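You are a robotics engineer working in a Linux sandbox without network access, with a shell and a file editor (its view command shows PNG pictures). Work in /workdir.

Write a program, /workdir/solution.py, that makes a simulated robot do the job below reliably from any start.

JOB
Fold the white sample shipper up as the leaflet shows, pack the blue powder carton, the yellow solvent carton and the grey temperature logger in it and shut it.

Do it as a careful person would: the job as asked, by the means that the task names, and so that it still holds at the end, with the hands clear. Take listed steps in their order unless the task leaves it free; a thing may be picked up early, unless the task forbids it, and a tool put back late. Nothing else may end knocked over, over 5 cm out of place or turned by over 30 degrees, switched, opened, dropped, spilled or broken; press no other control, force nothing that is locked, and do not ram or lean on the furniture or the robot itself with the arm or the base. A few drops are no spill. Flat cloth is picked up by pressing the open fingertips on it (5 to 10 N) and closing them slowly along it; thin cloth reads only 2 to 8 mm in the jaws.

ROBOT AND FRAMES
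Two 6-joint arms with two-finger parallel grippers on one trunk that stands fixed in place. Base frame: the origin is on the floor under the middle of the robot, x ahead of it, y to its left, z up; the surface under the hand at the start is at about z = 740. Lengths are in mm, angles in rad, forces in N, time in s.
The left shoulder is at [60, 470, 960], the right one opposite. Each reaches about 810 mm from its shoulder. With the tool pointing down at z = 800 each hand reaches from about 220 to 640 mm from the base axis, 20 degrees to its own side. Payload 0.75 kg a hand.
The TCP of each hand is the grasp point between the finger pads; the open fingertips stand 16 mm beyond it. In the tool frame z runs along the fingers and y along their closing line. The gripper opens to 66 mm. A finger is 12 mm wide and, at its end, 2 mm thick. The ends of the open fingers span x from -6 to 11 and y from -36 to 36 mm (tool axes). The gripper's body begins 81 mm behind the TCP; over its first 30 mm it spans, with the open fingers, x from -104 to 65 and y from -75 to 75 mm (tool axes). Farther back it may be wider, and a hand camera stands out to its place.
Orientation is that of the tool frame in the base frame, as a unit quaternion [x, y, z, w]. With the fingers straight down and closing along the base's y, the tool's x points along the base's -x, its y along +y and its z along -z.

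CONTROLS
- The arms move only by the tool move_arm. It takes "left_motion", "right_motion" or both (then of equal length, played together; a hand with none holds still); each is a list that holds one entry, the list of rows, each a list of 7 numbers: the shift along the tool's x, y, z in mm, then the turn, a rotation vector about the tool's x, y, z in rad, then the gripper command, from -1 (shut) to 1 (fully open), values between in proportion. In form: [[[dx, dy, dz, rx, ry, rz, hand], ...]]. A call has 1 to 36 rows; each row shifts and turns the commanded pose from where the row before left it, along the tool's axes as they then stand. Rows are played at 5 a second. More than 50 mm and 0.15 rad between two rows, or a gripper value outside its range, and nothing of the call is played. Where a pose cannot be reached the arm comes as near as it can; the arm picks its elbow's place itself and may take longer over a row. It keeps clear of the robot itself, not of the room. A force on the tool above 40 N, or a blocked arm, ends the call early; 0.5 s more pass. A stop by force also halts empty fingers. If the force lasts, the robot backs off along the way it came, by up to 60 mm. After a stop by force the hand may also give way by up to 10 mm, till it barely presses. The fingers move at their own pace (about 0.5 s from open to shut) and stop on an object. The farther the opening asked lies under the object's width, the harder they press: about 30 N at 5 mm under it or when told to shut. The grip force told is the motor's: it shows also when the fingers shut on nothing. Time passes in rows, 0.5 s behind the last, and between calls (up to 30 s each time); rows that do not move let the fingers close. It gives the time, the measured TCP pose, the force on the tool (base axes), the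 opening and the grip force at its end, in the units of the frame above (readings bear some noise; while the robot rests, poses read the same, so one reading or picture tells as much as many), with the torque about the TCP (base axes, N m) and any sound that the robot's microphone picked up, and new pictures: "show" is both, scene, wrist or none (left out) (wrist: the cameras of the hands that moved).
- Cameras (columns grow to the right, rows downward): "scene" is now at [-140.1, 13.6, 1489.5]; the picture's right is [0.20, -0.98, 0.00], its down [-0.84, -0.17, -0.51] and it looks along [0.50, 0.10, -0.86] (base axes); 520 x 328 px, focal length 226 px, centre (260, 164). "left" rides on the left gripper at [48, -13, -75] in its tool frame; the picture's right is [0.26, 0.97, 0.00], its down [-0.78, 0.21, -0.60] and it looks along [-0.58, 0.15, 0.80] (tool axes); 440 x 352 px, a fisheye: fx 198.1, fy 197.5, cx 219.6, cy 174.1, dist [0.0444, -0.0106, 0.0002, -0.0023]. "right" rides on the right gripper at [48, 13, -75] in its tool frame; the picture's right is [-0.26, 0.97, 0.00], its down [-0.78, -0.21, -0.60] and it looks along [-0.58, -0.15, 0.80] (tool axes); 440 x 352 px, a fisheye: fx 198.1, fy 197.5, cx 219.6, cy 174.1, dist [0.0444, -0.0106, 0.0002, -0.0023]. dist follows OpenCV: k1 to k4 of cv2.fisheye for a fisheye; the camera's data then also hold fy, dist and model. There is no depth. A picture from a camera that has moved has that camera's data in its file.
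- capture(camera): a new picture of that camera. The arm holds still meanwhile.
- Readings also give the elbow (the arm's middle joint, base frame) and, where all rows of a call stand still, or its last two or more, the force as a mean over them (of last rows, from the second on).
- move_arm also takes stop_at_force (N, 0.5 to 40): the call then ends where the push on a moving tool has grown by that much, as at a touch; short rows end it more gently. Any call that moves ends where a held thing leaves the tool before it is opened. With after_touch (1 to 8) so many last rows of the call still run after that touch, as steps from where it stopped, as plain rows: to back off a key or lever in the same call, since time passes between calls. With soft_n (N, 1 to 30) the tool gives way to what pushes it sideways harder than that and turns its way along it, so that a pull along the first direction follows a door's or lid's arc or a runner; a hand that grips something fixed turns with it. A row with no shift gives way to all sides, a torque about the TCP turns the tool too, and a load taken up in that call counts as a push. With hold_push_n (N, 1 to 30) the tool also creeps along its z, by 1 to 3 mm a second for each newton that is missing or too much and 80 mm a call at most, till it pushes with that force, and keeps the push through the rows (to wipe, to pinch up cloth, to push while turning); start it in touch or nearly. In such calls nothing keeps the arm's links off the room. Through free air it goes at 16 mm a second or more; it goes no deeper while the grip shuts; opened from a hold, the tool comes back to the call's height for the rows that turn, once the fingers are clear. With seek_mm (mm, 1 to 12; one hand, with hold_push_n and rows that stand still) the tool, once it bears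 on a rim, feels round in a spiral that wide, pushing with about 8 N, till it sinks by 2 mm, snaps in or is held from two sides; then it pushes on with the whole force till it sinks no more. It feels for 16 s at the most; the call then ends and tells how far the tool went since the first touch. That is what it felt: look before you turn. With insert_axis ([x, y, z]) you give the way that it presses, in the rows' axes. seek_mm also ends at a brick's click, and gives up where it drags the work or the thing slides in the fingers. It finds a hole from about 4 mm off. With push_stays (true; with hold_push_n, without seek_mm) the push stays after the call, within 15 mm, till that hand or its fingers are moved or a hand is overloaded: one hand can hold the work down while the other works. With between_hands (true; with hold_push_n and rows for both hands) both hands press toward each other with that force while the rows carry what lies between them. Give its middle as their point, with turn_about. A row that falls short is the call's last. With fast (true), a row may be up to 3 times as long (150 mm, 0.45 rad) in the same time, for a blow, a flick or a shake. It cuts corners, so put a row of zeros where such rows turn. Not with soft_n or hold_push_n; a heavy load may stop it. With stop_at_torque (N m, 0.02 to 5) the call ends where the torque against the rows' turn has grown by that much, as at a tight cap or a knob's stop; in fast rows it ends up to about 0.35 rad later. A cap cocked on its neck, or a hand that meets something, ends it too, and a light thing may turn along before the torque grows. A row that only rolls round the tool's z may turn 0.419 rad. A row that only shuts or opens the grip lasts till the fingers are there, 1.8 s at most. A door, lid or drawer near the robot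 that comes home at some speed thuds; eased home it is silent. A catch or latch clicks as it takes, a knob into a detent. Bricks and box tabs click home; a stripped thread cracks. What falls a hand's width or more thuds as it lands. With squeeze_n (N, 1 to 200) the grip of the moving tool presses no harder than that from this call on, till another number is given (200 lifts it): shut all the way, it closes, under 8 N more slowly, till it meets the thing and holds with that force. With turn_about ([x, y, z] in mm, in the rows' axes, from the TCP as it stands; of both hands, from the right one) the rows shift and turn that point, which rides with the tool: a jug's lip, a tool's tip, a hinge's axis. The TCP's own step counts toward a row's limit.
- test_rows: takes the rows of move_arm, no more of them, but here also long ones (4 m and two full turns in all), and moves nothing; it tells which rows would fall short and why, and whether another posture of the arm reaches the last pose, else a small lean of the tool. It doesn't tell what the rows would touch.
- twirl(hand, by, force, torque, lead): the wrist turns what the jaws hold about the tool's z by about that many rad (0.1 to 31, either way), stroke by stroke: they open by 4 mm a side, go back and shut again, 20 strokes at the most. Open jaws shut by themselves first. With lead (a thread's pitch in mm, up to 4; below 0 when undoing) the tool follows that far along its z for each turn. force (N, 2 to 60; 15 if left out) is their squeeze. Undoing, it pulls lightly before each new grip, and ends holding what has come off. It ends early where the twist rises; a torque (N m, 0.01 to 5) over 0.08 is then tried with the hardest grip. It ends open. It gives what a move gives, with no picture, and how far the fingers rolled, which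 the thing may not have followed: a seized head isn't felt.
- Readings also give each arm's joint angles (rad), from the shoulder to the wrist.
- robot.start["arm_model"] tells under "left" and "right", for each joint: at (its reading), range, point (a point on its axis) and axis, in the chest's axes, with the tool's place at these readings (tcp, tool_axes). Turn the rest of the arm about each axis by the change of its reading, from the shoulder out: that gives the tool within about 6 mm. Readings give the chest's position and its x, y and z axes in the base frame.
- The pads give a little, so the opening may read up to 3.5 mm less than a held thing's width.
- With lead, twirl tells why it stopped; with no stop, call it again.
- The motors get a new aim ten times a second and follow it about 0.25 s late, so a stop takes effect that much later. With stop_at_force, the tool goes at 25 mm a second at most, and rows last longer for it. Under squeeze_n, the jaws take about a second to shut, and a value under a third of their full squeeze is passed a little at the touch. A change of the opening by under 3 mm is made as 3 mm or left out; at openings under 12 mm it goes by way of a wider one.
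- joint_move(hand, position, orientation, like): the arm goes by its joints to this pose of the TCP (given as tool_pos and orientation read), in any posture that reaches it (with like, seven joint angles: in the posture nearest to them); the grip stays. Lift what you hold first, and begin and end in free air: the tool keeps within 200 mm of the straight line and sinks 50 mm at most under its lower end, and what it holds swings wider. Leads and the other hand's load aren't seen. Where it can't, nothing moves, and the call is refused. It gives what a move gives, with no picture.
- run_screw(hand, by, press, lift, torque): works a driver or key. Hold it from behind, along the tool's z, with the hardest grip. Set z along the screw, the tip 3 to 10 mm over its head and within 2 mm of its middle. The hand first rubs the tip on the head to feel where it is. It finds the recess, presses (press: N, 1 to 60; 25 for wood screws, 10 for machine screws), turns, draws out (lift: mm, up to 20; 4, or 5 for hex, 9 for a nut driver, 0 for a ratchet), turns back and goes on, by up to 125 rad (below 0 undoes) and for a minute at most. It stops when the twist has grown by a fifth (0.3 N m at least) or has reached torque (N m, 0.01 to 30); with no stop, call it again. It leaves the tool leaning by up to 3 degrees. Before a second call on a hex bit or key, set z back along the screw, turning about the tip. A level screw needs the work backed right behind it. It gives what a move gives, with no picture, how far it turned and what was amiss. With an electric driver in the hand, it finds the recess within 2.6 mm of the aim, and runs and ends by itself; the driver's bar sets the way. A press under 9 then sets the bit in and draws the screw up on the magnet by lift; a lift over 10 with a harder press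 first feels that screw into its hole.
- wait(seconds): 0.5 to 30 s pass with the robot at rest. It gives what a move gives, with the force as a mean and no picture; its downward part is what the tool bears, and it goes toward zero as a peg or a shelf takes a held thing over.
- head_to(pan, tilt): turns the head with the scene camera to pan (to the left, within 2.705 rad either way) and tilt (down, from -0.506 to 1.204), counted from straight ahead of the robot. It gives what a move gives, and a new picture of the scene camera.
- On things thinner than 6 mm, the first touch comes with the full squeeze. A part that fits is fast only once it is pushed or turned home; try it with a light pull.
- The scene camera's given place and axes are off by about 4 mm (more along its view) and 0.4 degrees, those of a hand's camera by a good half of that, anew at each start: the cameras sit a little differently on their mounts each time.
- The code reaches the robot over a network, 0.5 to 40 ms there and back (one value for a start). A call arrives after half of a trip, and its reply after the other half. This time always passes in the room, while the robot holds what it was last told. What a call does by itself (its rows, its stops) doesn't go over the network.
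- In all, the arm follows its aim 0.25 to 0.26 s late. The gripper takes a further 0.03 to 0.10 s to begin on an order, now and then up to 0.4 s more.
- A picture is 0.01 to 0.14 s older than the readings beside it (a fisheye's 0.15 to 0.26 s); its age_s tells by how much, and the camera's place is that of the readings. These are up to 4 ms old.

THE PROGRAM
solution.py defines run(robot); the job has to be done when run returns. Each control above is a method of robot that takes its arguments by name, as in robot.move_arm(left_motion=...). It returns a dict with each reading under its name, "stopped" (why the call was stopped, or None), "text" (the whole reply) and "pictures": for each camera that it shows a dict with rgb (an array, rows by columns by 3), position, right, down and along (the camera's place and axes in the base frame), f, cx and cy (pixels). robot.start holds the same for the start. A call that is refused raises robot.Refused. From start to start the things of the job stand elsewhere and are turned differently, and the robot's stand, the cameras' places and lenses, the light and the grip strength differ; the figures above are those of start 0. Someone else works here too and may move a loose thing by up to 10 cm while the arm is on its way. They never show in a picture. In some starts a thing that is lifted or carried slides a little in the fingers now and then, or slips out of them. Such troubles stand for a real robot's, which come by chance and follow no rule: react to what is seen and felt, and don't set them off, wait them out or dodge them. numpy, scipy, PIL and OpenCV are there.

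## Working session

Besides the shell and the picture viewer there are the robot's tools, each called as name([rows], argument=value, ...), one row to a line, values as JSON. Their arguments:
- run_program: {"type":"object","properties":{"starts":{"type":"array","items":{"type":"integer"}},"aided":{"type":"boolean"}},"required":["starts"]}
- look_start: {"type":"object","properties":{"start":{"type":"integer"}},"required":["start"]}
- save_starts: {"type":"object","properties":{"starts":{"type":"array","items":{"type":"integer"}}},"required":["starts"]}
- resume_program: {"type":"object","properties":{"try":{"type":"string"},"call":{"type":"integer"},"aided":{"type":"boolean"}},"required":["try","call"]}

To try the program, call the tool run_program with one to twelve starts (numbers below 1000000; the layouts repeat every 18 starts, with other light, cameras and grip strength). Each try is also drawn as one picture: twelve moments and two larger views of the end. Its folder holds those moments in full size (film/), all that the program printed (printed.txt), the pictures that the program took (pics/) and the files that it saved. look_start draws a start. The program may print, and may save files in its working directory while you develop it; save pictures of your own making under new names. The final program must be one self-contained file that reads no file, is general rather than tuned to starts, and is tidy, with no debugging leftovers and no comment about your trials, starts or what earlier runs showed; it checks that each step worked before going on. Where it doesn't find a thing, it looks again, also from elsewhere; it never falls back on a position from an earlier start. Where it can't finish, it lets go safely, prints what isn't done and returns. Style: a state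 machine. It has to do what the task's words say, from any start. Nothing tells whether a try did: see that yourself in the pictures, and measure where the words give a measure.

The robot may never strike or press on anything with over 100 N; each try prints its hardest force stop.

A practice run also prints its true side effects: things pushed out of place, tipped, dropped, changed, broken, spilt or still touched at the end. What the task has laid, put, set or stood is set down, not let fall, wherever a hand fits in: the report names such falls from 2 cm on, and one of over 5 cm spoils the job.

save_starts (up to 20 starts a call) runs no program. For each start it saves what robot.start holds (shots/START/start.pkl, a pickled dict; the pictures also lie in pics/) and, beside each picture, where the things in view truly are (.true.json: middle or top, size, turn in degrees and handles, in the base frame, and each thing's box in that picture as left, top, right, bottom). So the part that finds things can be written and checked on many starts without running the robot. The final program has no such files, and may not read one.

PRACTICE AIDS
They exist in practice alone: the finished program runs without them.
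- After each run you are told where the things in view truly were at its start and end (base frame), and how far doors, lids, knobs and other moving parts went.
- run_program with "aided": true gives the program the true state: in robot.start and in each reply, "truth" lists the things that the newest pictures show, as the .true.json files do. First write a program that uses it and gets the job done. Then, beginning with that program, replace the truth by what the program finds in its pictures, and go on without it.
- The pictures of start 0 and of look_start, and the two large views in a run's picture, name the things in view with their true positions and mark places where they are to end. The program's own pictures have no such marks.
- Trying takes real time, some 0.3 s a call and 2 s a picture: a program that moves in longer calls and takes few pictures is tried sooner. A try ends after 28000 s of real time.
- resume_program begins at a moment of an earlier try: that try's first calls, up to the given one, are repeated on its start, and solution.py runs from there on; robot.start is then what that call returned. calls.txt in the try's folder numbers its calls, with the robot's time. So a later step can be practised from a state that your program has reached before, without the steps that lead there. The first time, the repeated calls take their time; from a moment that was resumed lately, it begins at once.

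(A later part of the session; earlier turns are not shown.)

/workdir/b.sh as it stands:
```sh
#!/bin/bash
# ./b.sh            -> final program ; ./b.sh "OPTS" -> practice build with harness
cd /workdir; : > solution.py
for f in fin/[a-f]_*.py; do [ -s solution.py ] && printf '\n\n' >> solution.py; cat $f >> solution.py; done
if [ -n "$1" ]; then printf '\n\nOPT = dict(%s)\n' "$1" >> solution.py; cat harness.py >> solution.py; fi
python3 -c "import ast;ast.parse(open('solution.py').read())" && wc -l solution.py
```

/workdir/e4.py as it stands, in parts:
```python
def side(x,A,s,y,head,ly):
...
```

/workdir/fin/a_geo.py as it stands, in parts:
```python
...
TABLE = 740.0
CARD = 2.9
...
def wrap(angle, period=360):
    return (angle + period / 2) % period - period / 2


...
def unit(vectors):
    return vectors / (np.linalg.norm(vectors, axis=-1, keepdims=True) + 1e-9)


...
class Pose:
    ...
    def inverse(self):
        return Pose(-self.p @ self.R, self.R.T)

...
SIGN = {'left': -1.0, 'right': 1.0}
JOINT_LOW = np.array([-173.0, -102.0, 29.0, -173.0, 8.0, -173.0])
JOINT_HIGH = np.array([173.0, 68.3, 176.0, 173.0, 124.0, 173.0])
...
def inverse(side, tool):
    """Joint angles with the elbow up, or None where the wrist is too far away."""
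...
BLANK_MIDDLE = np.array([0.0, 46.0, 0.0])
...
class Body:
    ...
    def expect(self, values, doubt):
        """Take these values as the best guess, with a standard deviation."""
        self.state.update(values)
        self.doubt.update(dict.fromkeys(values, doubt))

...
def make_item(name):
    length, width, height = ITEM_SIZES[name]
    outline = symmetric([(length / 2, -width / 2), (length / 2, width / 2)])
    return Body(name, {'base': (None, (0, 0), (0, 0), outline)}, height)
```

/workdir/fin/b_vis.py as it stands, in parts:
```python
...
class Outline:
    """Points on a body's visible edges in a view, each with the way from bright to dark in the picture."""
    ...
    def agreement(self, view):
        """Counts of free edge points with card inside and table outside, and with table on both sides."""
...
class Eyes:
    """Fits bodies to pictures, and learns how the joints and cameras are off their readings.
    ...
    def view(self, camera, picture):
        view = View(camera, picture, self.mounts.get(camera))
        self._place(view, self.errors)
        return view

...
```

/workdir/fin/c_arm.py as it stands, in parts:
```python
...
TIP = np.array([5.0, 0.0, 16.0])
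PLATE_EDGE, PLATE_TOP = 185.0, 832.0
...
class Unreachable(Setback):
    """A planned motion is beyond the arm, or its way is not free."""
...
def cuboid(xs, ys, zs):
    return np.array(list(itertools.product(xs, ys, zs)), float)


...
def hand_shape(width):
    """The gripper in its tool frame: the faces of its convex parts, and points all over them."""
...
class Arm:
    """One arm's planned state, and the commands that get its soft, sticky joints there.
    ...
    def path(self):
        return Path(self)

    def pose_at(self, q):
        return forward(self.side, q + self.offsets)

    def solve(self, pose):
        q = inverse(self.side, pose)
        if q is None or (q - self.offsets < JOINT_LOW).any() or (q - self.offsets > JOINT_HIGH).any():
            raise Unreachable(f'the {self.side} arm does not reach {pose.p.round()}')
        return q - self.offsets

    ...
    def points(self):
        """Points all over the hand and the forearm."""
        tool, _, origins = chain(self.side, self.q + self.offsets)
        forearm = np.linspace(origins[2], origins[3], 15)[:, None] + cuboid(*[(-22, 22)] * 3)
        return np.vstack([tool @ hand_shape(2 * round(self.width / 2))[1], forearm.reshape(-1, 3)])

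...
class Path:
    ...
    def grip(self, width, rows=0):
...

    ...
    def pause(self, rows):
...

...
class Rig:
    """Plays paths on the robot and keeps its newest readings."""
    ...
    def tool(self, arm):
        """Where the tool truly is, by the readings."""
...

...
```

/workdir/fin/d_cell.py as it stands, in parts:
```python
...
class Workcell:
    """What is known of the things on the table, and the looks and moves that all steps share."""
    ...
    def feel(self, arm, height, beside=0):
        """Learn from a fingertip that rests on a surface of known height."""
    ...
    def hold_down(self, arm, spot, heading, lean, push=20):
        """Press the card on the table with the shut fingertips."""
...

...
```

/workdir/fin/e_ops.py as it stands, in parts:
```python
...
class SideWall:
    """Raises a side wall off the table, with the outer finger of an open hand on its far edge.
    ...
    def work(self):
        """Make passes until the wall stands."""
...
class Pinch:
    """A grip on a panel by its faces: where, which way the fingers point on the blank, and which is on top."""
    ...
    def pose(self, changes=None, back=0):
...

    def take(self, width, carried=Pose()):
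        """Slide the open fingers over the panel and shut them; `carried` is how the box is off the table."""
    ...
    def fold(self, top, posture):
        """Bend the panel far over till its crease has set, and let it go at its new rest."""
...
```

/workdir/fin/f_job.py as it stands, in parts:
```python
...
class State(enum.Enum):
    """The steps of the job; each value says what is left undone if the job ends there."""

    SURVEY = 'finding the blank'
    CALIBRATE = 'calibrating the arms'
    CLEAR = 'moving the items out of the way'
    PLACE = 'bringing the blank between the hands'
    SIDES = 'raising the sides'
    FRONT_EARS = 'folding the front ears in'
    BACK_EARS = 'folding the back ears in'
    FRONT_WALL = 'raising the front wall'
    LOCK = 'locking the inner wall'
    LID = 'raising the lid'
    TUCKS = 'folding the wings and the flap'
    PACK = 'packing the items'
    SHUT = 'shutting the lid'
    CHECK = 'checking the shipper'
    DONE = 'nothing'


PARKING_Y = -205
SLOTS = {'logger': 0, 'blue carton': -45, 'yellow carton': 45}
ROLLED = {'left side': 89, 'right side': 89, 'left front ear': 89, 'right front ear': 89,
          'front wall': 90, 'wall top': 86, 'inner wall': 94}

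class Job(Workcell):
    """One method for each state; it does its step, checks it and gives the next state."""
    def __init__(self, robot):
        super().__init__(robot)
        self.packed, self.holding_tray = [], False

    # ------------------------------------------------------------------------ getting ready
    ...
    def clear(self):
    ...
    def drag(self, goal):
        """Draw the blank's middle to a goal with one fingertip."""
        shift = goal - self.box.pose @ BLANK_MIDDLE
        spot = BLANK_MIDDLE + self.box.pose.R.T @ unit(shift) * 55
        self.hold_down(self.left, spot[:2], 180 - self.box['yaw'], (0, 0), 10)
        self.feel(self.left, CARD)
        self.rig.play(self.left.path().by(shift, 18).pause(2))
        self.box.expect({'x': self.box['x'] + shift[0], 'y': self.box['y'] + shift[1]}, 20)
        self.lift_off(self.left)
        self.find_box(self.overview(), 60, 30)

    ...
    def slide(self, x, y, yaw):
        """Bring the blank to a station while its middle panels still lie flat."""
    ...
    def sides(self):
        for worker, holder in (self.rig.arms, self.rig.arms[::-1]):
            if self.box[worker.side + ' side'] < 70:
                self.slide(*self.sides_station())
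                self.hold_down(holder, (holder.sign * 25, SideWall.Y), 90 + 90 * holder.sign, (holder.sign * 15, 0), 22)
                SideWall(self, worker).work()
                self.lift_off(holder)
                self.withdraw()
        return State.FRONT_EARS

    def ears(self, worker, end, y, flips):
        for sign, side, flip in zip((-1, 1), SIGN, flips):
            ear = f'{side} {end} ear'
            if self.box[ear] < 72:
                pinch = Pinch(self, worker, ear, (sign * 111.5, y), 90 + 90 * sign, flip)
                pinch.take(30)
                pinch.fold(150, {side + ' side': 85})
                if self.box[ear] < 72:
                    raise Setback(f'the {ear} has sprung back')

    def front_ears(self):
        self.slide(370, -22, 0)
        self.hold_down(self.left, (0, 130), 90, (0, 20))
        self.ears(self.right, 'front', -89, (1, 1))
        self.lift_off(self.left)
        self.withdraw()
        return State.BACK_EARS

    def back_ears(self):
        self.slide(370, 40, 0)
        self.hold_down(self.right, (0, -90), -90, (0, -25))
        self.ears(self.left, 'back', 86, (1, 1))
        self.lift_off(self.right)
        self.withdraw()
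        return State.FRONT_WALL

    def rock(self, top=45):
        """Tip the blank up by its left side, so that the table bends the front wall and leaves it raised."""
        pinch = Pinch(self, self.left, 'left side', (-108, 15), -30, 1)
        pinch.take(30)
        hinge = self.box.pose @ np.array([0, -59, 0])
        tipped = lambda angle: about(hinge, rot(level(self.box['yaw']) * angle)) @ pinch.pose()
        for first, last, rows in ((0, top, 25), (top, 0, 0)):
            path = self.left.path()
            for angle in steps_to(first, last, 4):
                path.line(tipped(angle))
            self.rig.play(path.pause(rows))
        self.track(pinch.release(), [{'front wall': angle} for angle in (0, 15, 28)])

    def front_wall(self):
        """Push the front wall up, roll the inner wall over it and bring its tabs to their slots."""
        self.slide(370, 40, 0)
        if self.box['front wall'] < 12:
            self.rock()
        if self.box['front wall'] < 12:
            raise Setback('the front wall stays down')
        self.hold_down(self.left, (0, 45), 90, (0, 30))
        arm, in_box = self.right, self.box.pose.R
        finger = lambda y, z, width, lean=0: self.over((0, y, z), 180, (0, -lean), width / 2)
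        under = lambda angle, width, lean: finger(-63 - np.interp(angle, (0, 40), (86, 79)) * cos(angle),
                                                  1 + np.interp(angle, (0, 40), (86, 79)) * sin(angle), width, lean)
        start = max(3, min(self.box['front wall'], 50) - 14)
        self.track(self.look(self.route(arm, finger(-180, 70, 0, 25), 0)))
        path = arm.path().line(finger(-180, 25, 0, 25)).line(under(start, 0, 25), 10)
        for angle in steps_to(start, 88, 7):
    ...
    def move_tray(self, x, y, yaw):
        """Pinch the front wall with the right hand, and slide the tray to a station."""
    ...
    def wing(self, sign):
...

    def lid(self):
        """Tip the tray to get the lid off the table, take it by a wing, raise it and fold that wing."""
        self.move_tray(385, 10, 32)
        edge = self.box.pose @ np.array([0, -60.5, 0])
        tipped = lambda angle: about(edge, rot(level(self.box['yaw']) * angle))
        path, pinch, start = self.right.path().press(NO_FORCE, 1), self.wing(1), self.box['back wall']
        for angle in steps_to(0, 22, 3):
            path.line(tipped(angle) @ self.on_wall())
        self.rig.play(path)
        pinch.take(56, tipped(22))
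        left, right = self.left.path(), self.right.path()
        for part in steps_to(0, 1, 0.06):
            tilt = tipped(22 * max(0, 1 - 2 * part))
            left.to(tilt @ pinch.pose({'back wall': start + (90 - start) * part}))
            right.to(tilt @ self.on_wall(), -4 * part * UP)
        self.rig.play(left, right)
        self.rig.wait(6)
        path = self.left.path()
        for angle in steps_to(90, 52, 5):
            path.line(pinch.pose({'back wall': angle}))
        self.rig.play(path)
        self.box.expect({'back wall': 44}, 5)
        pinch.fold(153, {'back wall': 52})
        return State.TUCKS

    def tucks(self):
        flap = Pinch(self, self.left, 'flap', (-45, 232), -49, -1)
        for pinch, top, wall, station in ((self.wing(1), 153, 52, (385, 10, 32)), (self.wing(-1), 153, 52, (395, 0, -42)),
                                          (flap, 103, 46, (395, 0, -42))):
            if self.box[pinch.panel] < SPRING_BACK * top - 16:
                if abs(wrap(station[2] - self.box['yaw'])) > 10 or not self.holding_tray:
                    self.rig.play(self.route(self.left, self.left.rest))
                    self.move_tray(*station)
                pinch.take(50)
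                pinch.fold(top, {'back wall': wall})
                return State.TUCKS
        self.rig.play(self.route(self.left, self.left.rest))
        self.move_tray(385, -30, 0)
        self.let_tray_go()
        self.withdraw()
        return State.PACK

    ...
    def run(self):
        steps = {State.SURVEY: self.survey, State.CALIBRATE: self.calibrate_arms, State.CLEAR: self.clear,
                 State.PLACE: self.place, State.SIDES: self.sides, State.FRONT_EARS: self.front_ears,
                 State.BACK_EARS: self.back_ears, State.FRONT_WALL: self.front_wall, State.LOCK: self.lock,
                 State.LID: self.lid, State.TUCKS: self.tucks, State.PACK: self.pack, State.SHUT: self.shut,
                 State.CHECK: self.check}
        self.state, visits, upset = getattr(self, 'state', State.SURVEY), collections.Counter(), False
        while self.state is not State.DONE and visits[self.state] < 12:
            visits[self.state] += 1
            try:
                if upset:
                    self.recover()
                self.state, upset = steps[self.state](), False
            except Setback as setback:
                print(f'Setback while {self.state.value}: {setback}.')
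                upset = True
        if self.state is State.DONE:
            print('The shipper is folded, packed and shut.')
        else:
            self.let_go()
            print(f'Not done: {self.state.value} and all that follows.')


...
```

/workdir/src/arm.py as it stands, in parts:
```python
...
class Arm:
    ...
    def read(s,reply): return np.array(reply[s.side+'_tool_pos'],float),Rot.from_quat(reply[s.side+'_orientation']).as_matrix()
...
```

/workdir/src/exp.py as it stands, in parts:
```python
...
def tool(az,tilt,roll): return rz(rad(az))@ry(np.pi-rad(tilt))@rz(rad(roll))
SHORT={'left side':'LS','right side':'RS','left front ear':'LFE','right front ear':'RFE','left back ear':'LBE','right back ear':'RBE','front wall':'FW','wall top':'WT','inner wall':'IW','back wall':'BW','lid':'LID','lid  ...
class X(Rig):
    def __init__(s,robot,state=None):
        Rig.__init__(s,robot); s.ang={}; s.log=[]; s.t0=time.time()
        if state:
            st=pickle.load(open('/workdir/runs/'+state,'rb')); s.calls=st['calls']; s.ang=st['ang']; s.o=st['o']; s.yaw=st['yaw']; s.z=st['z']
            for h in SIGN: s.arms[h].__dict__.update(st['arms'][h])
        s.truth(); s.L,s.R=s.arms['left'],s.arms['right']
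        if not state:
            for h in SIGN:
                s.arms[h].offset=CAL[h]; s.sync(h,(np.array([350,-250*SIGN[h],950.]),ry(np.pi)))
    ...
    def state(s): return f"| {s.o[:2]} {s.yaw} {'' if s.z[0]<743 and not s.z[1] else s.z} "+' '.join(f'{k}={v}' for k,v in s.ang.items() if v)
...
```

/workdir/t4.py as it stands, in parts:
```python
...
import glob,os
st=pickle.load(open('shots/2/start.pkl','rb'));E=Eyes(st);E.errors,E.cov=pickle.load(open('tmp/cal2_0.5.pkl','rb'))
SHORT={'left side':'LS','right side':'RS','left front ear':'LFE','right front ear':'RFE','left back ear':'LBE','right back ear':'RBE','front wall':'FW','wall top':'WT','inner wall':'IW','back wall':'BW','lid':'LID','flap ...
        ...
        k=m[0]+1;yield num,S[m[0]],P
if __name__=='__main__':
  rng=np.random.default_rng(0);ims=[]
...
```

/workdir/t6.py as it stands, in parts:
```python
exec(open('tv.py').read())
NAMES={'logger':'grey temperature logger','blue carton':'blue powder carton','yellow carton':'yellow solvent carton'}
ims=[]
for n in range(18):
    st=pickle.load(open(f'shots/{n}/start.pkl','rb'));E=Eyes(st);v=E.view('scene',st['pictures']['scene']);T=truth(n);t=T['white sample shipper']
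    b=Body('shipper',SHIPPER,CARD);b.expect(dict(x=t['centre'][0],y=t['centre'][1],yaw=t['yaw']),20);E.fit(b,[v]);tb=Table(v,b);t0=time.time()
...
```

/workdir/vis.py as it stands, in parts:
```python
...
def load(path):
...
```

```bash
cd /workdir && cat > dry2.py <<'E'
"""dry run of fin/ against a fake robot: reach and clearance margins per step.  usage: dry2.py [x of P1] [seed for offsets]"""
import sys,inspect,pickle,glob
for f in sorted(glob.glob('fin/[a-f]_*.py')): exec(compile(open(f).read(),f,'exec'))
np.set_printoptions(precision=1,suppress=True,linewidth=200,legacy='1.25')
class Fake:
    Refused=KeyError
    start=pickle.load(open('shots/2/start.pkl','rb'))
M={}
def caller():
    names=[f.function for f in inspect.stack(0)[2:]]
    names=[n for n in names if n not in('<genexpr>','<module>','look','<lambda>','main')]
    return '.'.join(names[::-1][:3])
def play(self,*paths,show='none',**o):
    n=max(len(p.steps) for p in paths);key=caller();m=M.setdefault(key,dict(rows=0));m['rows']+=n
    def put(k,v): m[k]=min(m.get(k,999),v)
    B=J.box.points();B=B[B[:,2]>747]
    for steps in zip(*(p.pause(n-len(p.steps)).steps for p in paths)):
        for p,(q,w,f,l) in zip(paths,steps):
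            a=p.arm;a.q,a.width,a.force=q,w,f;s=a.side[0]
            for j in (1,2,4,5): put(f'{s}q{j+1}',min(q[j]-JOINT_LOW[j],JOINT_HIGH[j]-q[j])*(2 if j!=1 else 4)+10)
            T=a.pose_at(q);faces,own=hand_shape(2*round(w/2));P=T@own
            put(s+'plate',np.maximum(P[:,0]-PLATE_EDGE,P[:,2]-PLATE_TOP).min());put(s+'low',P[own[:,2]<-50,2].min()-TABLE)
            L=T.inverse()@B
            put(s+'box',min((L@E[:,:3].T+E[:,3]).max(1).min(initial=99) for E in faces[2:]))
            if J.items and 'pack' not in key: put(s+'item',min(((T.inverse()@np.vstack([i.points() for i in J.items.values()]))@E[:,:3].T+E[:,3]).max(1).min() for E in faces))
        a,b=self.arms;T=a.pose_at(a.q);L=T.inverse()@b.points()
        put('hands',min((L@E[:,:3].T+E[:,3]).max(1).min() for E in hand_shape(2*round(a.width/2))[0]))
    return dict(pictures={})
Rig.play=play
Rig.wait=lambda s,t:None
Rig.tool=lambda s,a:a.pose_at(a.q)
def opening(s,a):
    c=caller()
    return 46 if 'sides' in c else 2 if 'take' in c else 32 if 'pack' in c else 8.5
Rig.opening=opening
def track(s,views,guesses=({},),slack=4):
    g=list(guesses);k=list(g[0])
    if k: s.box.expect(g[1] if len(g)==3 and 'side' in k[0] else g[-1] if 'side' in k[0] or 'front wall' in k else g[0],1)
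    if 'ears' not in caller() and 'fold' in caller() and 'back wall' in s.box.state: s.box.state['back wall']=42
    if NOISE and not s.holding_tray and caller().endswith('stroke'):
        for k,d in (('x',5),('y',5),('yaw',3)): s.box.state[k]+=rng.uniform(-d,d)
Workcell.track=track
Workcell.look=lambda s,*p:(s.rig.play(*(q.pause(3) for q in p)),collections.defaultdict(int))[1]
Workcell.find_box=Workcell.feel=Workcell.find_items=lambda *a:None
Workcell.overview=lambda *a:None
Workcell.calibrate=lambda s,n:None
match_item=lambda *a:1
def main(back=590,seed=0,first='slide',quiet=False):
    global J,NOISE,rng
    NOISE=seed>0;rng=np.random.default_rng(seed);M.clear()
    J=Job(Fake());J.rig.clicks=2
    for a in J.rig.arms: a.offsets=rng.normal(size=6)*NOISE;a.q=a.solve(a.rest)
    J.table=type('T',(),dict(back=back,wall=cuboid([back],range(20,500,10),range(740,1000,20)),margin=lambda s,p:99))()
    J.box.expect(dict(x=431,y=225,yaw=100),1)
    for k,n in enumerate(SLOTS): J.items[n]=make_item(n);J.items[n].state.update(x=310+80*k,y=-244)
    try:
        for f in (J.place,J.sides,J.front_ears,J.back_ears,J.front_wall,J.lock,J.lid,J.tucks,J.tucks,J.tucks,J.pack,J.pack,J.pack,J.shut): f()
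    except Setback as e:
        import traceback;print('FAILED',e,[(f.name,f.lineno) for f in traceback.extract_tb(e.__traceback__)[2:6]])
    for k,m in M.items():
        low={a:round(v) for a,v in m.items() if a!='rows' and v<(12 if quiet else 25)}
        if low or not quiet: print(k,m['rows'],low)
    print('rows',sum(m['rows'] for m in M.values()))
if __name__=='__main__': main(*map(int,sys.argv[1:3]),quiet=len(sys.argv)>3)
E
time python3 dry2.py
```

```text
FAILED the left arm does not reach [328.  36. 824.] [('hold_down', 170), ('route', 141), ('solve', 77)]
place.slide.drag 40 {}
place.slide.stroke 113 {}
place.slide.withdraw 13 {}
sides.hold_down 27 {}
sides.work 27 {}
sides.work.bite 28 {}
sides.work.lift 21 {}
sides.work.turn_over 29 {'lq5': 18}
sides.lift_off 5 {}
sides.withdraw 15 {}
rows 318
real	0m1.449s
user	0m1.334s
sys	0m0.108s
```

```bash
cd /workdir && cat > tmp/s1.py <<'E'
import sys;sys.argv=sys.argv[:1]
src=open('dry2.py').read().replace("if __name__=='__main__'","if 0");exec(src)
import io,contextlib
def setup(state,back=590):
    global J,NOISE,rng
    NOISE=0;M.clear();J=Job(Fake());J.rig.clicks=2
    for a in J.rig.arms: a.q=a.solve(a.rest)
    J.table=type('T',(),dict(back=back,wall=cuboid([back],range(20,500,10),range(740,1000,20)),margin=lambda s,p:99))()
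    J.box.expect(state,1);return J
H=Workcell.hold_down
def trial(fn,state,over,back=590,only=None):
    J=setup(state,back)
    Workcell.hold_down=lambda s,arm,spot,heading,lean,push=20:H(s,arm,*over,push)
    try: fn(J)
    except Setback as e: return -99,str(e)
    w=sorted((round(v),k.split('.')[-1],a) for k,m in M.items() for a,v in m.items() if a!='rows' and (only is None or a[0]==only or a=='hands'))
    return w[0][0],w[:3]
E
cat > tmp/s2.py <<'E'
exec(open('tmp/s1.py').read())
def one(k):
    def fn(J):
        w,h=(J.rig.arms,J.rig.arms[::-1])[k];J.hold_down(h,0,0,0);SideWall(J,w).work()
    return fn
for k,sg in((0,1),(1,-1)):
  for head in(90,-90,180,0):
    for x,lean in((25,25),(35,15)):
        st={'x':335,'y':0,'yaw':-55,'left side':80*k};print(k,head,x,lean,*trial(one(k),st,((sg*x,15),head,(sg*lean,0)),only='rl'[k]))
E
python3 tmp/s2.py
```

```text
0 90 25 25 -99 the right arm does not reach [361. -20. 825.]
0 90 35 15 -99 the right arm does not reach [366. -26. 789.]
0 -90 25 25 25 [(25, 'work', 'hands'), (55, 'hold_down', 'rlow'), (76, 'hold_down', 'rq2')]
0 -90 35 15 21 [(21, 'work', 'hands'), (64, 'hold_down', 'rlow'), (77, 'hold_down', 'rq2')]
0 180 25 25 38 [(38, 'work', 'hands'), (54, 'hold_down', 'rlow'), (79, 'hold_down', 'rq2')]
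0 180 35 15 34 [(34, 'work', 'hands'), (63, 'hold_down', 'rlow'), (81, 'hold_down', 'rq2')]
0 0 25 25 1 [(1, 'work', 'hands'), (56, 'hold_down', 'rlow'), (80, 'hold_down', 'rq2')]
0 0 35 15 -5 [(-5, 'work', 'hands'), (66, 'hold_down', 'rlow'), (81, 'hold_down', 'rq2')]
1 90 25 25 18 [(18, 'hold_down', 'lplate'), (20, 'hold_down', 'lbox'), (27, 'hold_down', 'lq5')]
1 90 35 15 22 [(22, 'work', 'hands'), (23, 'hold_down', 'lplate'), (31, 'hold_down', 'lbox')]
1 -90 25 25 20 [(20, 'hold_down', 'lbox'), (27, 'hold_down', 'lq5'), (33, 'work', 'hands')]
1 -90 35 15 22 [(22, 'work', 'hands'), (31, 'hold_down', 'lbox'), (58, 'hold_down', 'lq5')]
1 180 25 25 0 [(0, 'work', 'hands'), (19, 'hold_down', 'lbox'), (29, 'hold_down', 'lq5')]
1 180 35 15 -12 [(-12, 'work', 'hands'), (31, 'hold_down', 'lbox'), (58, 'hold_down', 'lplate')]
1 0 25 25 10 [(10, 'hold_down', 'lq6'), (25, 'hold_down', 'lq5'), (29, 'hold_down', 'lbox')]
1 0 35 15 -99 the left arm does not reach [322.  45. 824.]
```

```bash
cd /workdir && sed -i "s/(holder.sign \* 25, SideWall.Y), 90 + 90 \* holder.sign, (holder.sign \* 15, 0), 22)/(holder.sign * 30, SideWall.Y), -90, (holder.sign * 20, 0), 22)/" fin/f_job.py && python3 dry2.py | tail -n +4
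```

```text
place.slide.withdraw 13 {}
sides.hold_down 54 {'lbox': 25}
sides.work 55 {}
sides.work.bite 56 {}
sides.work.lift 42 {'hands': 23}
sides.work.turn_over 58 {'lq5': 18, 'hands': 19}
sides.lift_off 10 {'lbox': 25}
sides.withdraw 29 {}
front_ears.slide.stroke 45 {'rbox': 24}
front_ears.slide.withdraw 13 {}
front_ears.hold_down 26 {}
front_ears.ears.take 50 {'rplate': 16}
front_ears.ears.fold 92 {'rplate': 20, 'hands': 1}
front_ears.lift_off 5 {}
front_ears.withdraw 14 {}
back_ears.slide.stroke 42 {'rbox': 21}
back_ears.slide.withdraw 15 {}
back_ears.hold_down 26 {}
back_ears.ears.take 25 {'lplate': 16}
rows 823
```

```bash
cd /workdir && cat > tmp/s2.py <<'E'
exec(open('tmp/s1.py').read())
UPS={'left side':80,'right side':80}
def ear(w,end,y,sign,flip,way=0):
    def fn(J):
        worker=getattr(J,w);J.hold_down(J.left if w=='right' else J.right,0,0,0);side='left' if sign<0 else 'right'
        p=Pinch(J,worker,f'{side} {end} ear',(sign*111.5,y),90+90*sign+way,flip);p.take(30);p.fold(150,{side+' side':85})
    return fn
for sign in(-1,1):
  for flip in(1,-1):
    for over in (((0,130),90,(0,20)),((0,165),90,(0,20))):
        print('front',sign,flip,over,*trial(ear('right','front',-89,sign,flip),dict(UPS,x=370,y=-22,yaw=0),over))
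FE={'left front ear':86,'right front ear':86}
for sign in(-1,1):
  for flip in(1,-1):
    for over in (((0,-90),-90,(0,-25)),((0,-95),180,(0,-30))):
        print('back',sign,flip,over,*trial(ear('left','back',86,sign,flip),dict(UPS,**FE,x=370,y=40,yaw=0),over))
E
python3 tmp/s2.py
```

```text
front -1 1 ((0, 130), 90, (0, 20)) 1 [(1, 'fold', 'hands'), (16, 'take', 'rplate'), (20, 'fold', 'rplate')]
front -1 1 ((0, 165), 90, (0, 20)) 16 [(16, 'take', 'rplate'), (20, 'fold', 'rplate'), (25, 'fold', 'hands')]
front -1 -1 ((0, 130), 90, (0, 20)) -99 the right arm does not reach [294. -53. 784.]
front -1 -1 ((0, 165), 90, (0, 20)) -99 the right arm does not reach [294. -53. 784.]
front 1 1 ((0, 130), 90, (0, 20)) 32 [(32, 'fold', 'hands'), (41, 'fold', 'rq3'), (43, 'fold', 'rq2')]
front 1 1 ((0, 165), 90, (0, 20)) 41 [(41, 'fold', 'rq3'), (43, 'fold', 'rq2'), (43, 'take', 'rq3')]
front 1 -1 ((0, 130), 90, (0, 20)) -99 the right arm does not reach [ 434. -106.  785.]
front 1 -1 ((0, 165), 90, (0, 20)) -99 the right arm does not reach [ 434. -106.  785.]
back -1 1 ((0, -90), -90, (0, -25)) -99 the left arm does not reach [292.  74. 783.]
back -1 1 ((0, -95), 180, (0, -30)) -99 the left arm does not reach [292.  74. 783.]
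back -1 -1 ((0, -90), -90, (0, -25)) -11 [(-11, 'fold', 'hands'), (16, 'take', 'lplate'), (20, 'fold', 'lplate')]
back -1 -1 ((0, -95), 180, (0, -30)) 16 [(16, 'take', 'lplate'), (20, 'fold', 'lplate'), (21, 'fold', 'hands')]
back 1 1 ((0, -90), -90, (0, -25)) -99 the left arm does not reach [434. 119. 785.]
back 1 1 ((0, -95), 180, (0, -30)) -99 the left arm does not reach [434. 119. 785.]
back 1 -1 ((0, -90), -90, (0, -25)) 25 [(25, 'fold', 'hands'), (42, 'take', 'lq3'), (56, 'hold_down', 'rlow')]
back 1 -1 ((0, -95), 180, (0, -30)) 42 [(42, 'take', 'lq3'), (49, 'fold', 'hands'), (49, 'hold_down', 'rlow')]
```

```bash
cd /workdir && python3 - <<'E'
s=open('fin/f_job.py').read()
s=s.replace("self.hold_down(self.left, (0, 130), 90, (0, 20))","self.hold_down(self.left, (0, 165), 90, (0, 20))")
s=s.replace("self.hold_down(self.right, (0, -90), -90, (0, -25))","self.hold_down(self.right, (0, -120), 180, (0, -25))")
s=s.replace("def ears(self, worker, end, y, flips):\n        for sign, side, flip in zip((-1, 1), SIGN, flips):","def ears(self, worker, end, y):\n        for side, sign in SIGN.items():")
s=s.replace("90 + 90 * sign, flip)","90 + 90 * sign, worker.sign)").replace("-89, (1, 1))","-89)").replace("86, (1, 1))","86)")
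open('fin/f_job.py','w').write(s)
E
python3 dry2.py | grep -v "^place\|^sides\|^front_ears"
```

```text
FAILED the left arm does not reach [443. 136. 859.] [('fold', 128), ('line', 151), ('to', 140), ('solve', 77)]
back_ears.slide.stroke 42 {'rbox': 21}
back_ears.slide.withdraw 15 {}
back_ears.hold_down 24 {}
back_ears.ears.take 50 {'lplate': 16}
back_ears.ears.fold 92 {'lplate': 20}
back_ears.lift_off 5 {}
back_ears.withdraw 14 {}
front_wall.rock.take 29 {'lq5': 10, 'lplate': 6}
front_wall.rock 49 {'lq5': 10, 'lplate': 7}
front_wall.rock.release 8 {'lq5': 10, 'lplate': 7}
front_wall.hold_down 15 {}
front_wall 82 {'hands': -12}
front_wall.lift_off 5 {'hands': 21}
front_wall.withdraw 16 {}
lock.press_rim 34 {}
lock.press_rim.lift_off 5 {}
lid.move_tray 24 {}
lid 34 {}
lid.take 22 {}
lid.fold 38 {'lbox': 9}
lid.fold.release 8 {}
tucks 10 {}
tucks.move_tray 17 {}
tucks.take 24 {}
rows 1377
```

```bash
cd /workdir && sed -i "s/    try: fn(J)/    try: fn(J)/" tmp/s1.py && cat > tmp/s2.py <<'E'
exec(open('tmp/s1.py').read())
ST={'left side':80,'right side':80,'left front ear':86,'right front ear':86,'left back ear':86,'right back ear':86}
P0=Pinch.__init__
for y,way,flip in itertools.product((15,),(-10,-20,-30),(1,-1)):
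    Pinch.__init__=lambda s,c,a,p,spot,w,f:P0(s,c,a,p,(-108,y),way,flip)
    print('rock',y,way,flip,*trial(lambda J:J.rock(42),dict(ST,x=370,y=40,yaw=0),0))
Pinch.__init__=P0
for head in (90,-90,180):
  for lean in (30,38):
    print('roll',head,lean,*trial(lambda J:J.front_wall(),dict(ST,x=370,y=40,yaw=0,**{'front wall':28}),((0,47),head,(0,lean))))
def so(s,pose):
    q=inverse(s.side,pose)
    if q is None or (q<JOINT_LOW).any() or (q>JOINT_HIGH).any(): raise Unreachable(str(q))
    return q
Arm.solve=so
ST.update(ROLLED);ST.update({'back wall':42,'right wing':88})
for x,y,yaw in ((395,0,-42),(395,10,-42),(385,10,-42),(395,10,-36),(395,10,-48),(400,20,-42)):
  def fn(J):
    J.move_tray(x,y,yaw);p=J.wing(-1);p.take(50);p.fold(153,{'back wall':52});p=Pinch(J, J.left, 'flap', (-45, 232), -49, -1);p.take(50);p.fold(103,{'back wall':46})
  print(x,y,yaw,*trial(fn,dict(ST,x=385,y=10,yaw=32),0))
E
python3 tmp/s2.py
```

```text
rock 15 -10 1 9 [(9, 'release', 'lplate'), (9, 'rock', 'lplate'), (9, 'take', 'lplate')]
rock 15 -10 -1 7 [(7, 'release', 'lplate'), (7, 'rock', 'lplate'), (7, 'take', 'lplate')]
rock 15 -20 1 6 [(6, 'release', 'lplate'), (6, 'rock', 'lplate'), (6, 'take', 'lplate')]
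rock 15 -20 -1 7 [(7, 'release', 'lplate'), (7, 'rock', 'lplate'), (7, 'take', 'lplate')]
rock 15 -30 1 6 [(6, 'take', 'lplate'), (7, 'release', 'lplate'), (7, 'rock', 'lplate')]
rock 15 -30 -1 5 [(5, 'release', 'lplate'), (5, 'rock', 'lplate'), (5, 'take', 'lplate')]
roll 90 30 -11 [(-11, 'front_wall', 'hands'), (22, 'lift_off', 'hands'), (42, 'hold_down', 'lbox')]
roll 90 38 4 [(4, 'front_wall', 'hands'), (34, 'hold_down', 'llow'), (34, 'lift_off', 'llow')]
roll -90 30 9 [(9, 'front_wall', 'hands'), (15, 'lift_off', 'hands'), (42, 'hold_down', 'lbox')]
roll -90 38 19 [(19, 'front_wall', 'hands'), (25, 'hold_down', 'llow'), (25, 'lift_off', 'hands')]
roll 180 30 3 [(3, 'front_wall', 'hands'), (8, 'lift_off', 'hands'), (42, 'hold_down', 'lbox')]
roll 180 38 16 [(16, 'front_wall', 'hands'), (20, 'lift_off', 'hands'), (32, 'hold_down', 'llow')]
395 0 -42 -99 [ 34.   65.5  25.6  20.6 116.8 141.3]
395 10 -42 12 [(12, 'fold', 'lq5'), (14, 'fold', 'lbox'), (17, 'fold', 'lq3')]
385 10 -42 12 [(12, 'fold', 'lq5'), (14, 'fold', 'lbox'), (28, 'fold', 'hands')]
395 10 -36 11 [(11, 'fold', 'lq5'), (14, 'fold', 'lbox'), (28, 'fold', 'hands')]
395 10 -48 -99 [ 35.1  63.9  26.3  14.2 115.  124.2]
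400 20 -42 11 [(11, 'fold', 'lq5'), (14, 'fold', 'lbox'), (19, 'fold', 'lq3')]
```

```bash
cd /workdir && cat > tmp/s2.py <<'E'
exec(open('tmp/s1.py').read())
ST={'left side':80,'right side':80,'left front ear':86,'right front ear':86,'left back ear':86,'right back ear':86}
ST.update(ROLLED);ST.update({'back wall':42,'right wing':88})
import inspect
globals()['caller']=lambda:'x'
Rig.opening=lambda s,a:2 if a.side=='left' else 8.5
Workcell.route=lambda s,arm,goal,width=None:(setattr(arm,'q',arm.solve(goal)),arm.path().grip(width or arm.width,1))[1]
def lw(x,y,yaw,way,bw):
  def fn(J):
    J.move_tray(x,y,yaw);p=Pinch(J,J.left,'left wing',(-109,181),way,-1);p.take(50);p.fold(153,{'back wall':bw})
  return trial(fn,dict(ST,x=x,y=y,yaw=yaw),0)
def fl(x,y,yaw,way,bw,px=-45):
  def fn(J):
    J.move_tray(x,y,yaw);p=Pinch(J,J.left,'flap',(px,232),way,-1);p.take(50);p.fold(103,{'back wall':bw})
  return trial(fn,dict(ST,x=x,y=y,yaw=yaw,**{'left wing':88}),0)
for yaw,way,bw in itertools.product((-30,-40),(-62,-55),(52,46)):
    print('LW',yaw,way,bw,*lw(385,15,yaw,way,bw))
for yaw,way,bw in itertools.product((-30,-40),(-49,-42),(46,42)):
    print('FL',yaw,way,bw,*fl(385,15,yaw,way,bw))
E
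python3 tmp/s2.py
```

```text
LW -30 -62 52 14 [(14, 'x', 'lbox'), (43, 'x', 'lq5'), (60, 'x', 'rbox')]
LW -30 -62 46 12 [(12, 'x', 'lbox'), (53, 'x', 'lq5'), (60, 'x', 'rbox')]
LW -30 -55 52 9 [(9, 'x', 'lbox'), (23, 'x', 'lq5'), (54, 'x', 'hands')]
LW -30 -55 46 7 [(7, 'x', 'lbox'), (33, 'x', 'lq5'), (60, 'x', 'rbox')]
LW -40 -62 52 14 [(14, 'x', 'lbox'), (44, 'x', 'lq5'), (45, 'x', 'lq3')]
LW -40 -62 46 12 [(12, 'x', 'lbox'), (42, 'x', 'lq3'), (42, 'x', 'lq5')]
LW -40 -55 52 9 [(9, 'x', 'lbox'), (17, 'x', 'lq3'), (23, 'x', 'lq5')]
LW -40 -55 46 7 [(7, 'x', 'lbox'), (13, 'x', 'lq3'), (20, 'x', 'lq5')]
FL -30 -49 46 -99 the left arm does not reach [425. 188. 887.]
FL -30 -49 42 -99 the left arm does not reach [428. 194. 879.]
FL -30 -42 46 -99 the left arm does not reach [424. 189. 886.]
FL -30 -42 42 -99 the left arm does not reach [427. 195. 878.]
FL -40 -49 46 -99 the left arm does not reach [450. 173. 887.]
FL -40 -49 42 -99 the left arm does not reach [454. 178. 880.]
FL -40 -42 46 -99 the left arm does not reach [449. 174. 886.]
FL -40 -42 42 -99 the left arm does not reach [453. 179. 879.]
```

```bash
cd /workdir && sed -i '/^for yaw,way,bw/,$d' tmp/s2.py && cat >> tmp/s2.py <<'E'
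R=[]
for (x,y),yaw,way,bw in itertools.product(((385,15),(400,15),(400,30)),(-36,-44,-52),(-49,-38,-28),(46,40)):
    R.append((*fl(x,y,yaw,way,bw),x,y,yaw,way,bw))
for r in sorted(R,key=lambda r:-r[0])[:8]: print(r)
for x,y,yaw in((400,15,-44),(400,30,-44),(400,30,-52),(400,15,-36)): print('LW',x,y,yaw,*lw(x,y,yaw,-62,52))
E
python3 tmp/s2.py
```

```text
(12, [(12, 'x', 'lq5'), (28, 'x', 'hands'), (38, 'x', 'lbox')], 400, 15, -44, -49, 46)
(11, [(11, 'x', 'lq5'), (28, 'x', 'hands'), (38, 'x', 'lbox')], 400, 15, -36, -49, 46)
(10, [(10, 'x', 'lq5'), (28, 'x', 'hands'), (38, 'x', 'lbox')], 385, 15, -44, -49, 46)
(10, [(10, 'x', 'lq5'), (28, 'x', 'hands'), (38, 'x', 'lbox')], 400, 15, -52, -49, 46)
(10, [(10, 'x', 'lq5'), (28, 'x', 'hands'), (38, 'x', 'lbox')], 400, 30, -44, -49, 46)
(-99, 'the left arm does not reach [441. 180. 887.]', 385, 15, -36, -49, 46)
(-99, 'the left arm does not reach [448. 189. 876.]', 385, 15, -36, -49, 40)
(-99, 'the left wrist would flip over', 385, 15, -36, -38, 46)
LW 400 15 -44 -99 the left arm does not reach [453. 149. 859.]
LW 400 30 -44 14 [(14, 'x', 'lbox'), (16, 'x', 'lq3'), (27, 'x', 'lq5')]
LW 400 30 -52 -99 the left arm does not reach [466. 156. 862.]
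LW 400 15 -36 14 [(14, 'x', 'lbox'), (47, 'x', 'lq3'), (47, 'x', 'lq5')]
```

```bash
cd /workdir && sed -i '/^R=\[\]/,$d' tmp/s2.py && cat >> tmp/s2.py <<'E'
R=[]
for (x,y),yaw,way,px in itertools.product(((385,15),(390,35)),(-25,-36,-44),(-54,-59,-65,-72),(-45,-10)):
    R.append((*fl(x,y,yaw,way,46,px),x,y,yaw,way,px))
for r in sorted(R,key=lambda r:-r[0])[:8]: print(r)
E
python3 tmp/s2.py
```

```text
(20, [(20, 'x', 'hands'), (25, 'x', 'lq5'), (38, 'x', 'lbox')], 385, 15, -36, -54, -45)
(20, [(20, 'x', 'hands'), (27, 'x', 'lq5'), (38, 'x', 'lbox')], 385, 15, -44, -54, -45)
(20, [(20, 'x', 'hands'), (23, 'x', 'lq5'), (38, 'x', 'lbox')], 390, 35, -36, -54, -45)
(20, [(20, 'x', 'hands'), (25, 'x', 'lq5'), (38, 'x', 'lbox')], 390, 35, -44, -54, -45)
(15, [(15, 'x', 'lq5'), (20, 'x', 'hands'), (38, 'x', 'lbox')], 385, 15, -25, -54, -45)
(15, [(15, 'x', 'lq5'), (20, 'x', 'hands'), (38, 'x', 'lbox')], 390, 35, -25, -54, -45)
(10, [(10, 'x', 'hands'), (31, 'x', 'lq5'), (40, 'x', 'lbox')], 385, 15, -25, -59, -45)
(10, [(10, 'x', 'hands'), (40, 'x', 'lbox'), (41, 'x', 'lq5')], 385, 15, -36, -59, -45)
```

```bash
cd /workdir && python3 - <<'E'
s=open('fin/f_job.py').read()
s=s.replace("(-45, 232), -49, -1)","(-45, 232), -55, -1)").replace("(395, 0, -42)","(385, 18, -40)")
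s=s.replace("def rock(self, top=45)","def rock(self, top=42)").replace("(-108, 15), -30, 1)","(-113, 15), -15, 1)")
s=s.replace("self.hold_down(self.left, (0, 45), 90, (0, 30))","self.hold_down(self.left, (0, 47), -90, (0, 36))").replace("slide(370, 40, 0)","slide(375, 40, 0)")
open('fin/f_job.py','w').write(s)
E
python3 dry2.py | grep -v "^place\|^sides\|^front_ears\|^back_ears\|{}"; for s in 1 2 3 4; do echo seed $s; python3 dry2.py $((490+s%2*200+100)) $s q; done
```

```text
front_wall.rock.take 26 {'lplate': 11}
front_wall.rock 47 {'lplate': 11}
front_wall.rock.release 8 {'lplate': 11}
front_wall 82 {'hands': 17}
front_wall.lift_off 5 {'hands': 22}
lid.fold 38 {'lbox': 9}
tucks.fold 71 {'lbox': 14, 'hands': 20}
pack.run 219 {'rbox': 16}
shut 105 {'llow': 19, 'lbox': -11, 'litem': 17}
shut.lift_off 10 {'lbox': -10, 'litem': 17}
rows 1947
seed 1
FAILED the left arm does not reach [444.   9. 759.] [('slide', 129), ('drag', 87), ('by', 155), ('line', 151)]
rows 23
seed 2
front_wall.rock.take 26 {'lplate': 11}
front_wall.rock 47 {'lplate': 11}
front_wall.rock.release 8 {'lplate': 11}
lid.fold 38 {'lbox': 9}
shut 105 {'lbox': -11}
shut.lift_off 10 {'lbox': -10}
rows 1946
seed 3
FAILED the left arm does not reach [444.   9. 759.] [('slide', 129), ('drag', 87), ('by', 155), ('line', 151)]
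rows 23
seed 4
front_wall.rock.take 26 {'lplate': 11}
front_wall.rock 47 {'lplate': 11}
front_wall.rock.release 8 {'lplate': 11}
lid.fold 38 {'lbox': 9}
shut 105 {'lbox': -11}
shut.lift_off 10 {'lbox': -10}
rows 1974
```

```bash
cd /workdir && python3 - <<'E'
s=open('fin/f_job.py').read()
s=s.replace('''        shift = goal - self.box.pose @ BLANK_MIDDLE
        spot = BLANK_MIDDLE + self.box.pose.R.T @ unit(shift) * 55
        self.hold_down(self.left, spot[:2], 180 - self.box['yaw'], (0, 0), 10)
        self.feel(self.left, CARD)
''','''        to_box = self.box.pose.R.T
        spot = BLANK_MIDDLE + to_box @ [np.clip(340 - (self.box.pose @ BLANK_MIDDLE)[0], -50, 50), 0, 0]
        self.hold_down(self.left, spot[:2], 180 - self.box['yaw'], (to_box @ [0, 15, 0])[:2], 10)
        self.feel(self.left, CARD)
        shift = goal - self.box.pose @ BLANK_MIDDLE
''')
s=s.replace("self.state, visits, upset = getattr(self, 'state', State.SURVEY), collections.Counter(), False","visits, upset = collections.Counter(), False")
s=s.replace("        self.packed, self.holding_tray = [], False\n","        self.state, self.packed, self.holding_tray = State.SURVEY, [], False\n")
open('fin/f_job.py','w').write(s)
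E
python3 dry2.py 690 1 q
cat > harness.py <<'E'
# ---- practice harness: snapshots, truth against estimates
import pickle, sys, time, traceback
np.set_printoptions(precision=1, suppress=True, linewidth=250, legacy='1.25')
SHORT={'left side':'LS','right side':'RS','left front ear':'LFE','right front ear':'RFE','left back ear':'LBE','right back ear':'RBE','front wall':'FW','wall top':'WT','inner wall':'IW','back wall':'BW','lid':'LID','flap':'FL','left wing':'LW','right wing':'RW'}
TRUE_NAMES={'lid flap':'flap','left lid wing':'left wing','right lid wing':'right wing'}
ITEM_TRUE={'logger':'grey temperature logger','blue carton':'blue powder carton','yellow carton':'yellow solvent carton'}
H=dict(calls=0,truth={},off=np.zeros(2),t0=time.time())
def where(n=2):
    f=sys._getframe(2);out=[]
    while f:
        if f.f_code.co_name[0] not in '<_' and f.f_code.co_name not in('run','look','step','run_path'): out.append(f.f_code.co_name)
        f=f.f_back
    return '.'.join(out[:n][::-1])
_call=Rig.call
def _c(self,name,**kw):
    H['calls']+=1;r=_call(self,name,**kw)
    for t in r.get('truth',[]): H['truth'][t['name']]=t
    for l in r['text'].splitlines():
        if l.startswith('heard'): print(H['calls'],where(),l)
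    return r
Rig.call=_c
def true_angles():
    return {TRUE_NAMES.get(n[21:],n[21:]):t['now'] for n,t in H['truth'].items() if 'now' in t and n.startswith('white sample shipper')}
def report(cell,full=False):
    b=cell.box;t=H['truth'].get('white sample shipper')
    if t is None: return f"est {b['x']:.0f} {b['y']:.0f} {b['yaw']:.0f} "+' '.join(f'{SHORT[k]}{b[k]:.0f}' for k in SHORT if abs(b[k])>3)
    A=true_angles();last=H.setdefault('last',{});out=[]
    for k,a in A.items():
        if k in SHORT and (abs(a-last.get(k,0))>2.5 or abs(b[k]-a)>4 or full and abs(a)>3): out.append(f'{SHORT[k]}{a:.0f}({b[k]-a:+.0f})');last[k]=a
    z='' if t['centre'][2]<743 and not t['tilt'] else f" z{t['centre'][2]:.0f} tilt{t['tilt']}"
    return f"at {t['centre'][0]:.0f} {t['centre'][1]:.0f} {t['yaw']:.0f}{z} err {b['x']-t['centre'][0]:.0f} {b['y']-t['centre'][1]:.0f} {wrap(b['yaw']-t['yaw']):.0f} "+' '.join(out)
_fit=Eyes.fit
def _f(self,body,views,*a,**k):
    n=_fit(self,body,views,*a,**k);H.setdefault('fits',[]).append(f"{n}-{sum(Outline(v,body).agreement(v)[1] for v in views):.0f}");return n
Eyes.fit=_f
_track=Workcell.track
def _t(self,views,*a,**k):
    H['fits']=[]
    try: _track(self,views,*a,**k)
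    finally: print(H['calls'],where(),' '.join(H['fits']),report(self))
Workcell.track=_t
_cal=Workcell.calibrate
def _k(self,n):
    _cal(self,n);print(H['calls'],'cal',H['fits'][-1],report(self),self.left.offsets,self.right.offsets)
Workcell.calibrate=_k
_learn=Eyes.learn_height
def _l(self,side,slopes,miss): print(H['calls'],where(),side,'miss %.1f'%miss);_learn(self,side,slopes,miss)
Eyes.learn_height=_l
def item_err(it):
    t=H['truth'].get(ITEM_TRUE[it.name])
    return f"{it.name[:4]} {it['x']:.0f} {it['y']:.0f} {it['yaw']:.0f}"+(f" (err {it['x']-t['centre'][0]:.0f} {it['y']-t['centre'][1]:.0f} {wrap(it['yaw']-t['yaw'],180):.0f}{' TILT %d'%t['tilt'] if t['tilt'] else ''})" if t else '')
_items=Workcell.find_items
def _i(self,names):
    _items(self,names);print(H['calls'],'items',*[item_err(self.items[n]) for n in names])
Workcell.find_items=_i
_match=match_item
def match_item(view,item,reach,*a):
    s=_match(view,item,reach,*a)
    if where(1) not in('find_item',) and view.camera!='scene': print(H['calls'],'match %.2f'%s,item_err(item))
    return s
_play=Rig.play
def _p(self,*paths,**k):
    w=where()
    if OPT.get('show') and any(s in w for s in OPT['show']): k['show']='both'
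    r=_play(self,*paths,**k)
    if OPT.get('show') and any(s in w for s in OPT['show']):
        B=H['job'].box.pose.R.T;A=true_angles();last=H.setdefault('last',{});ch={SHORT[n]:round(a) for n,a in A.items() if n in SHORT and abs(a-last.get(n,0))>1.5};last.update({n:a for n,a in A.items() if n in SHORT and SHORT[n] in ch})
        t=H['truth'].get('white sample shipper',{})
        print(H['calls'],' >',w,*[f"{p.arm.side[0]} e{B@(self.tool(p.arm)@TIP-p.pose@TIP)} F{(B@self.reply[p.arm.side+'_contact_force']).round()} w{self.opening(p.arm)}" for p in paths],t.get('centre'),t.get('yaw'),ch or '')
    return r
Rig.play=_p
class _Pk(pickle.Pickler):
    def persistent_id(s,o):
        if o is H['robot']: return 'robot'
        if isinstance(o,type) and globals().get(o.__name__) is o: return o.__name__
class _Un(pickle.Unpickler):
    def persistent_load(s,k): return H['robot'] if k=='robot' else globals()[k]
class Halt(Exception): pass
def _state(name):
    f=getattr(Job,name)
    def step(self):
        self.rig.reply={k:v for k,v in self.rig.reply.items() if k!='pictures'}
        _Pk(open(f"snap{H['calls']}.pkl",'wb')).dump((self,{k:H[k] for k in('calls','truth')}))
        print(f"== {H['calls']} {self.state.name} t={self.rig.reply['time_s']:.0f} real={time.time()-H['t0']:.0f}")
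        if self.state.name in OPT.get('stop',''): raise Halt
        try: return f(self)
        except Setback as e:
            print(H['calls'],'SETBACK',[(x.name,x.lineno) for x in traceback.extract_tb(e.__traceback__)[1:] if x.name[0]!='_'][:4]);H['sb']=H.get('sb',0)+1
            if H['sb']>OPT.get('setbacks',4): print(e);raise Halt
            raise
    setattr(Job,name,step)
for _n in 'survey calibrate_arms clear place sides front_ears back_ears front_wall lock lid tucks pack shut check'.split(): _state(_n)
def run(robot):
    H['robot']=robot
    if OPT.get('resume'):
        job,h=_Un(open('/workdir/runs/'+OPT['resume']+'.pkl','rb')).load();H.update(h)
    else: job=Job(robot)
    H['job']=job
    if OPT.get('pre'): exec(OPT['pre'])
    try: job.run()
    except Halt: print('halted')
    print('END',f"t={job.rig.reply['time_s']:.0f} real={time.time()-H['t0']:.0f}",report(job,True))
E
./b.sh "stop='SIDES'"
```

```text
front_wall.rock.take 26 {'lplate': 11}
front_wall.rock 47 {'lplate': 11}
front_wall.rock.release 8 {'lplate': 11}
lid.fold 38 {'lbox': 9}
shut 105 {'lbox': -11}
shut.lift_off 10 {'lbox': -10}
rows 1951
1851 solution.py
```

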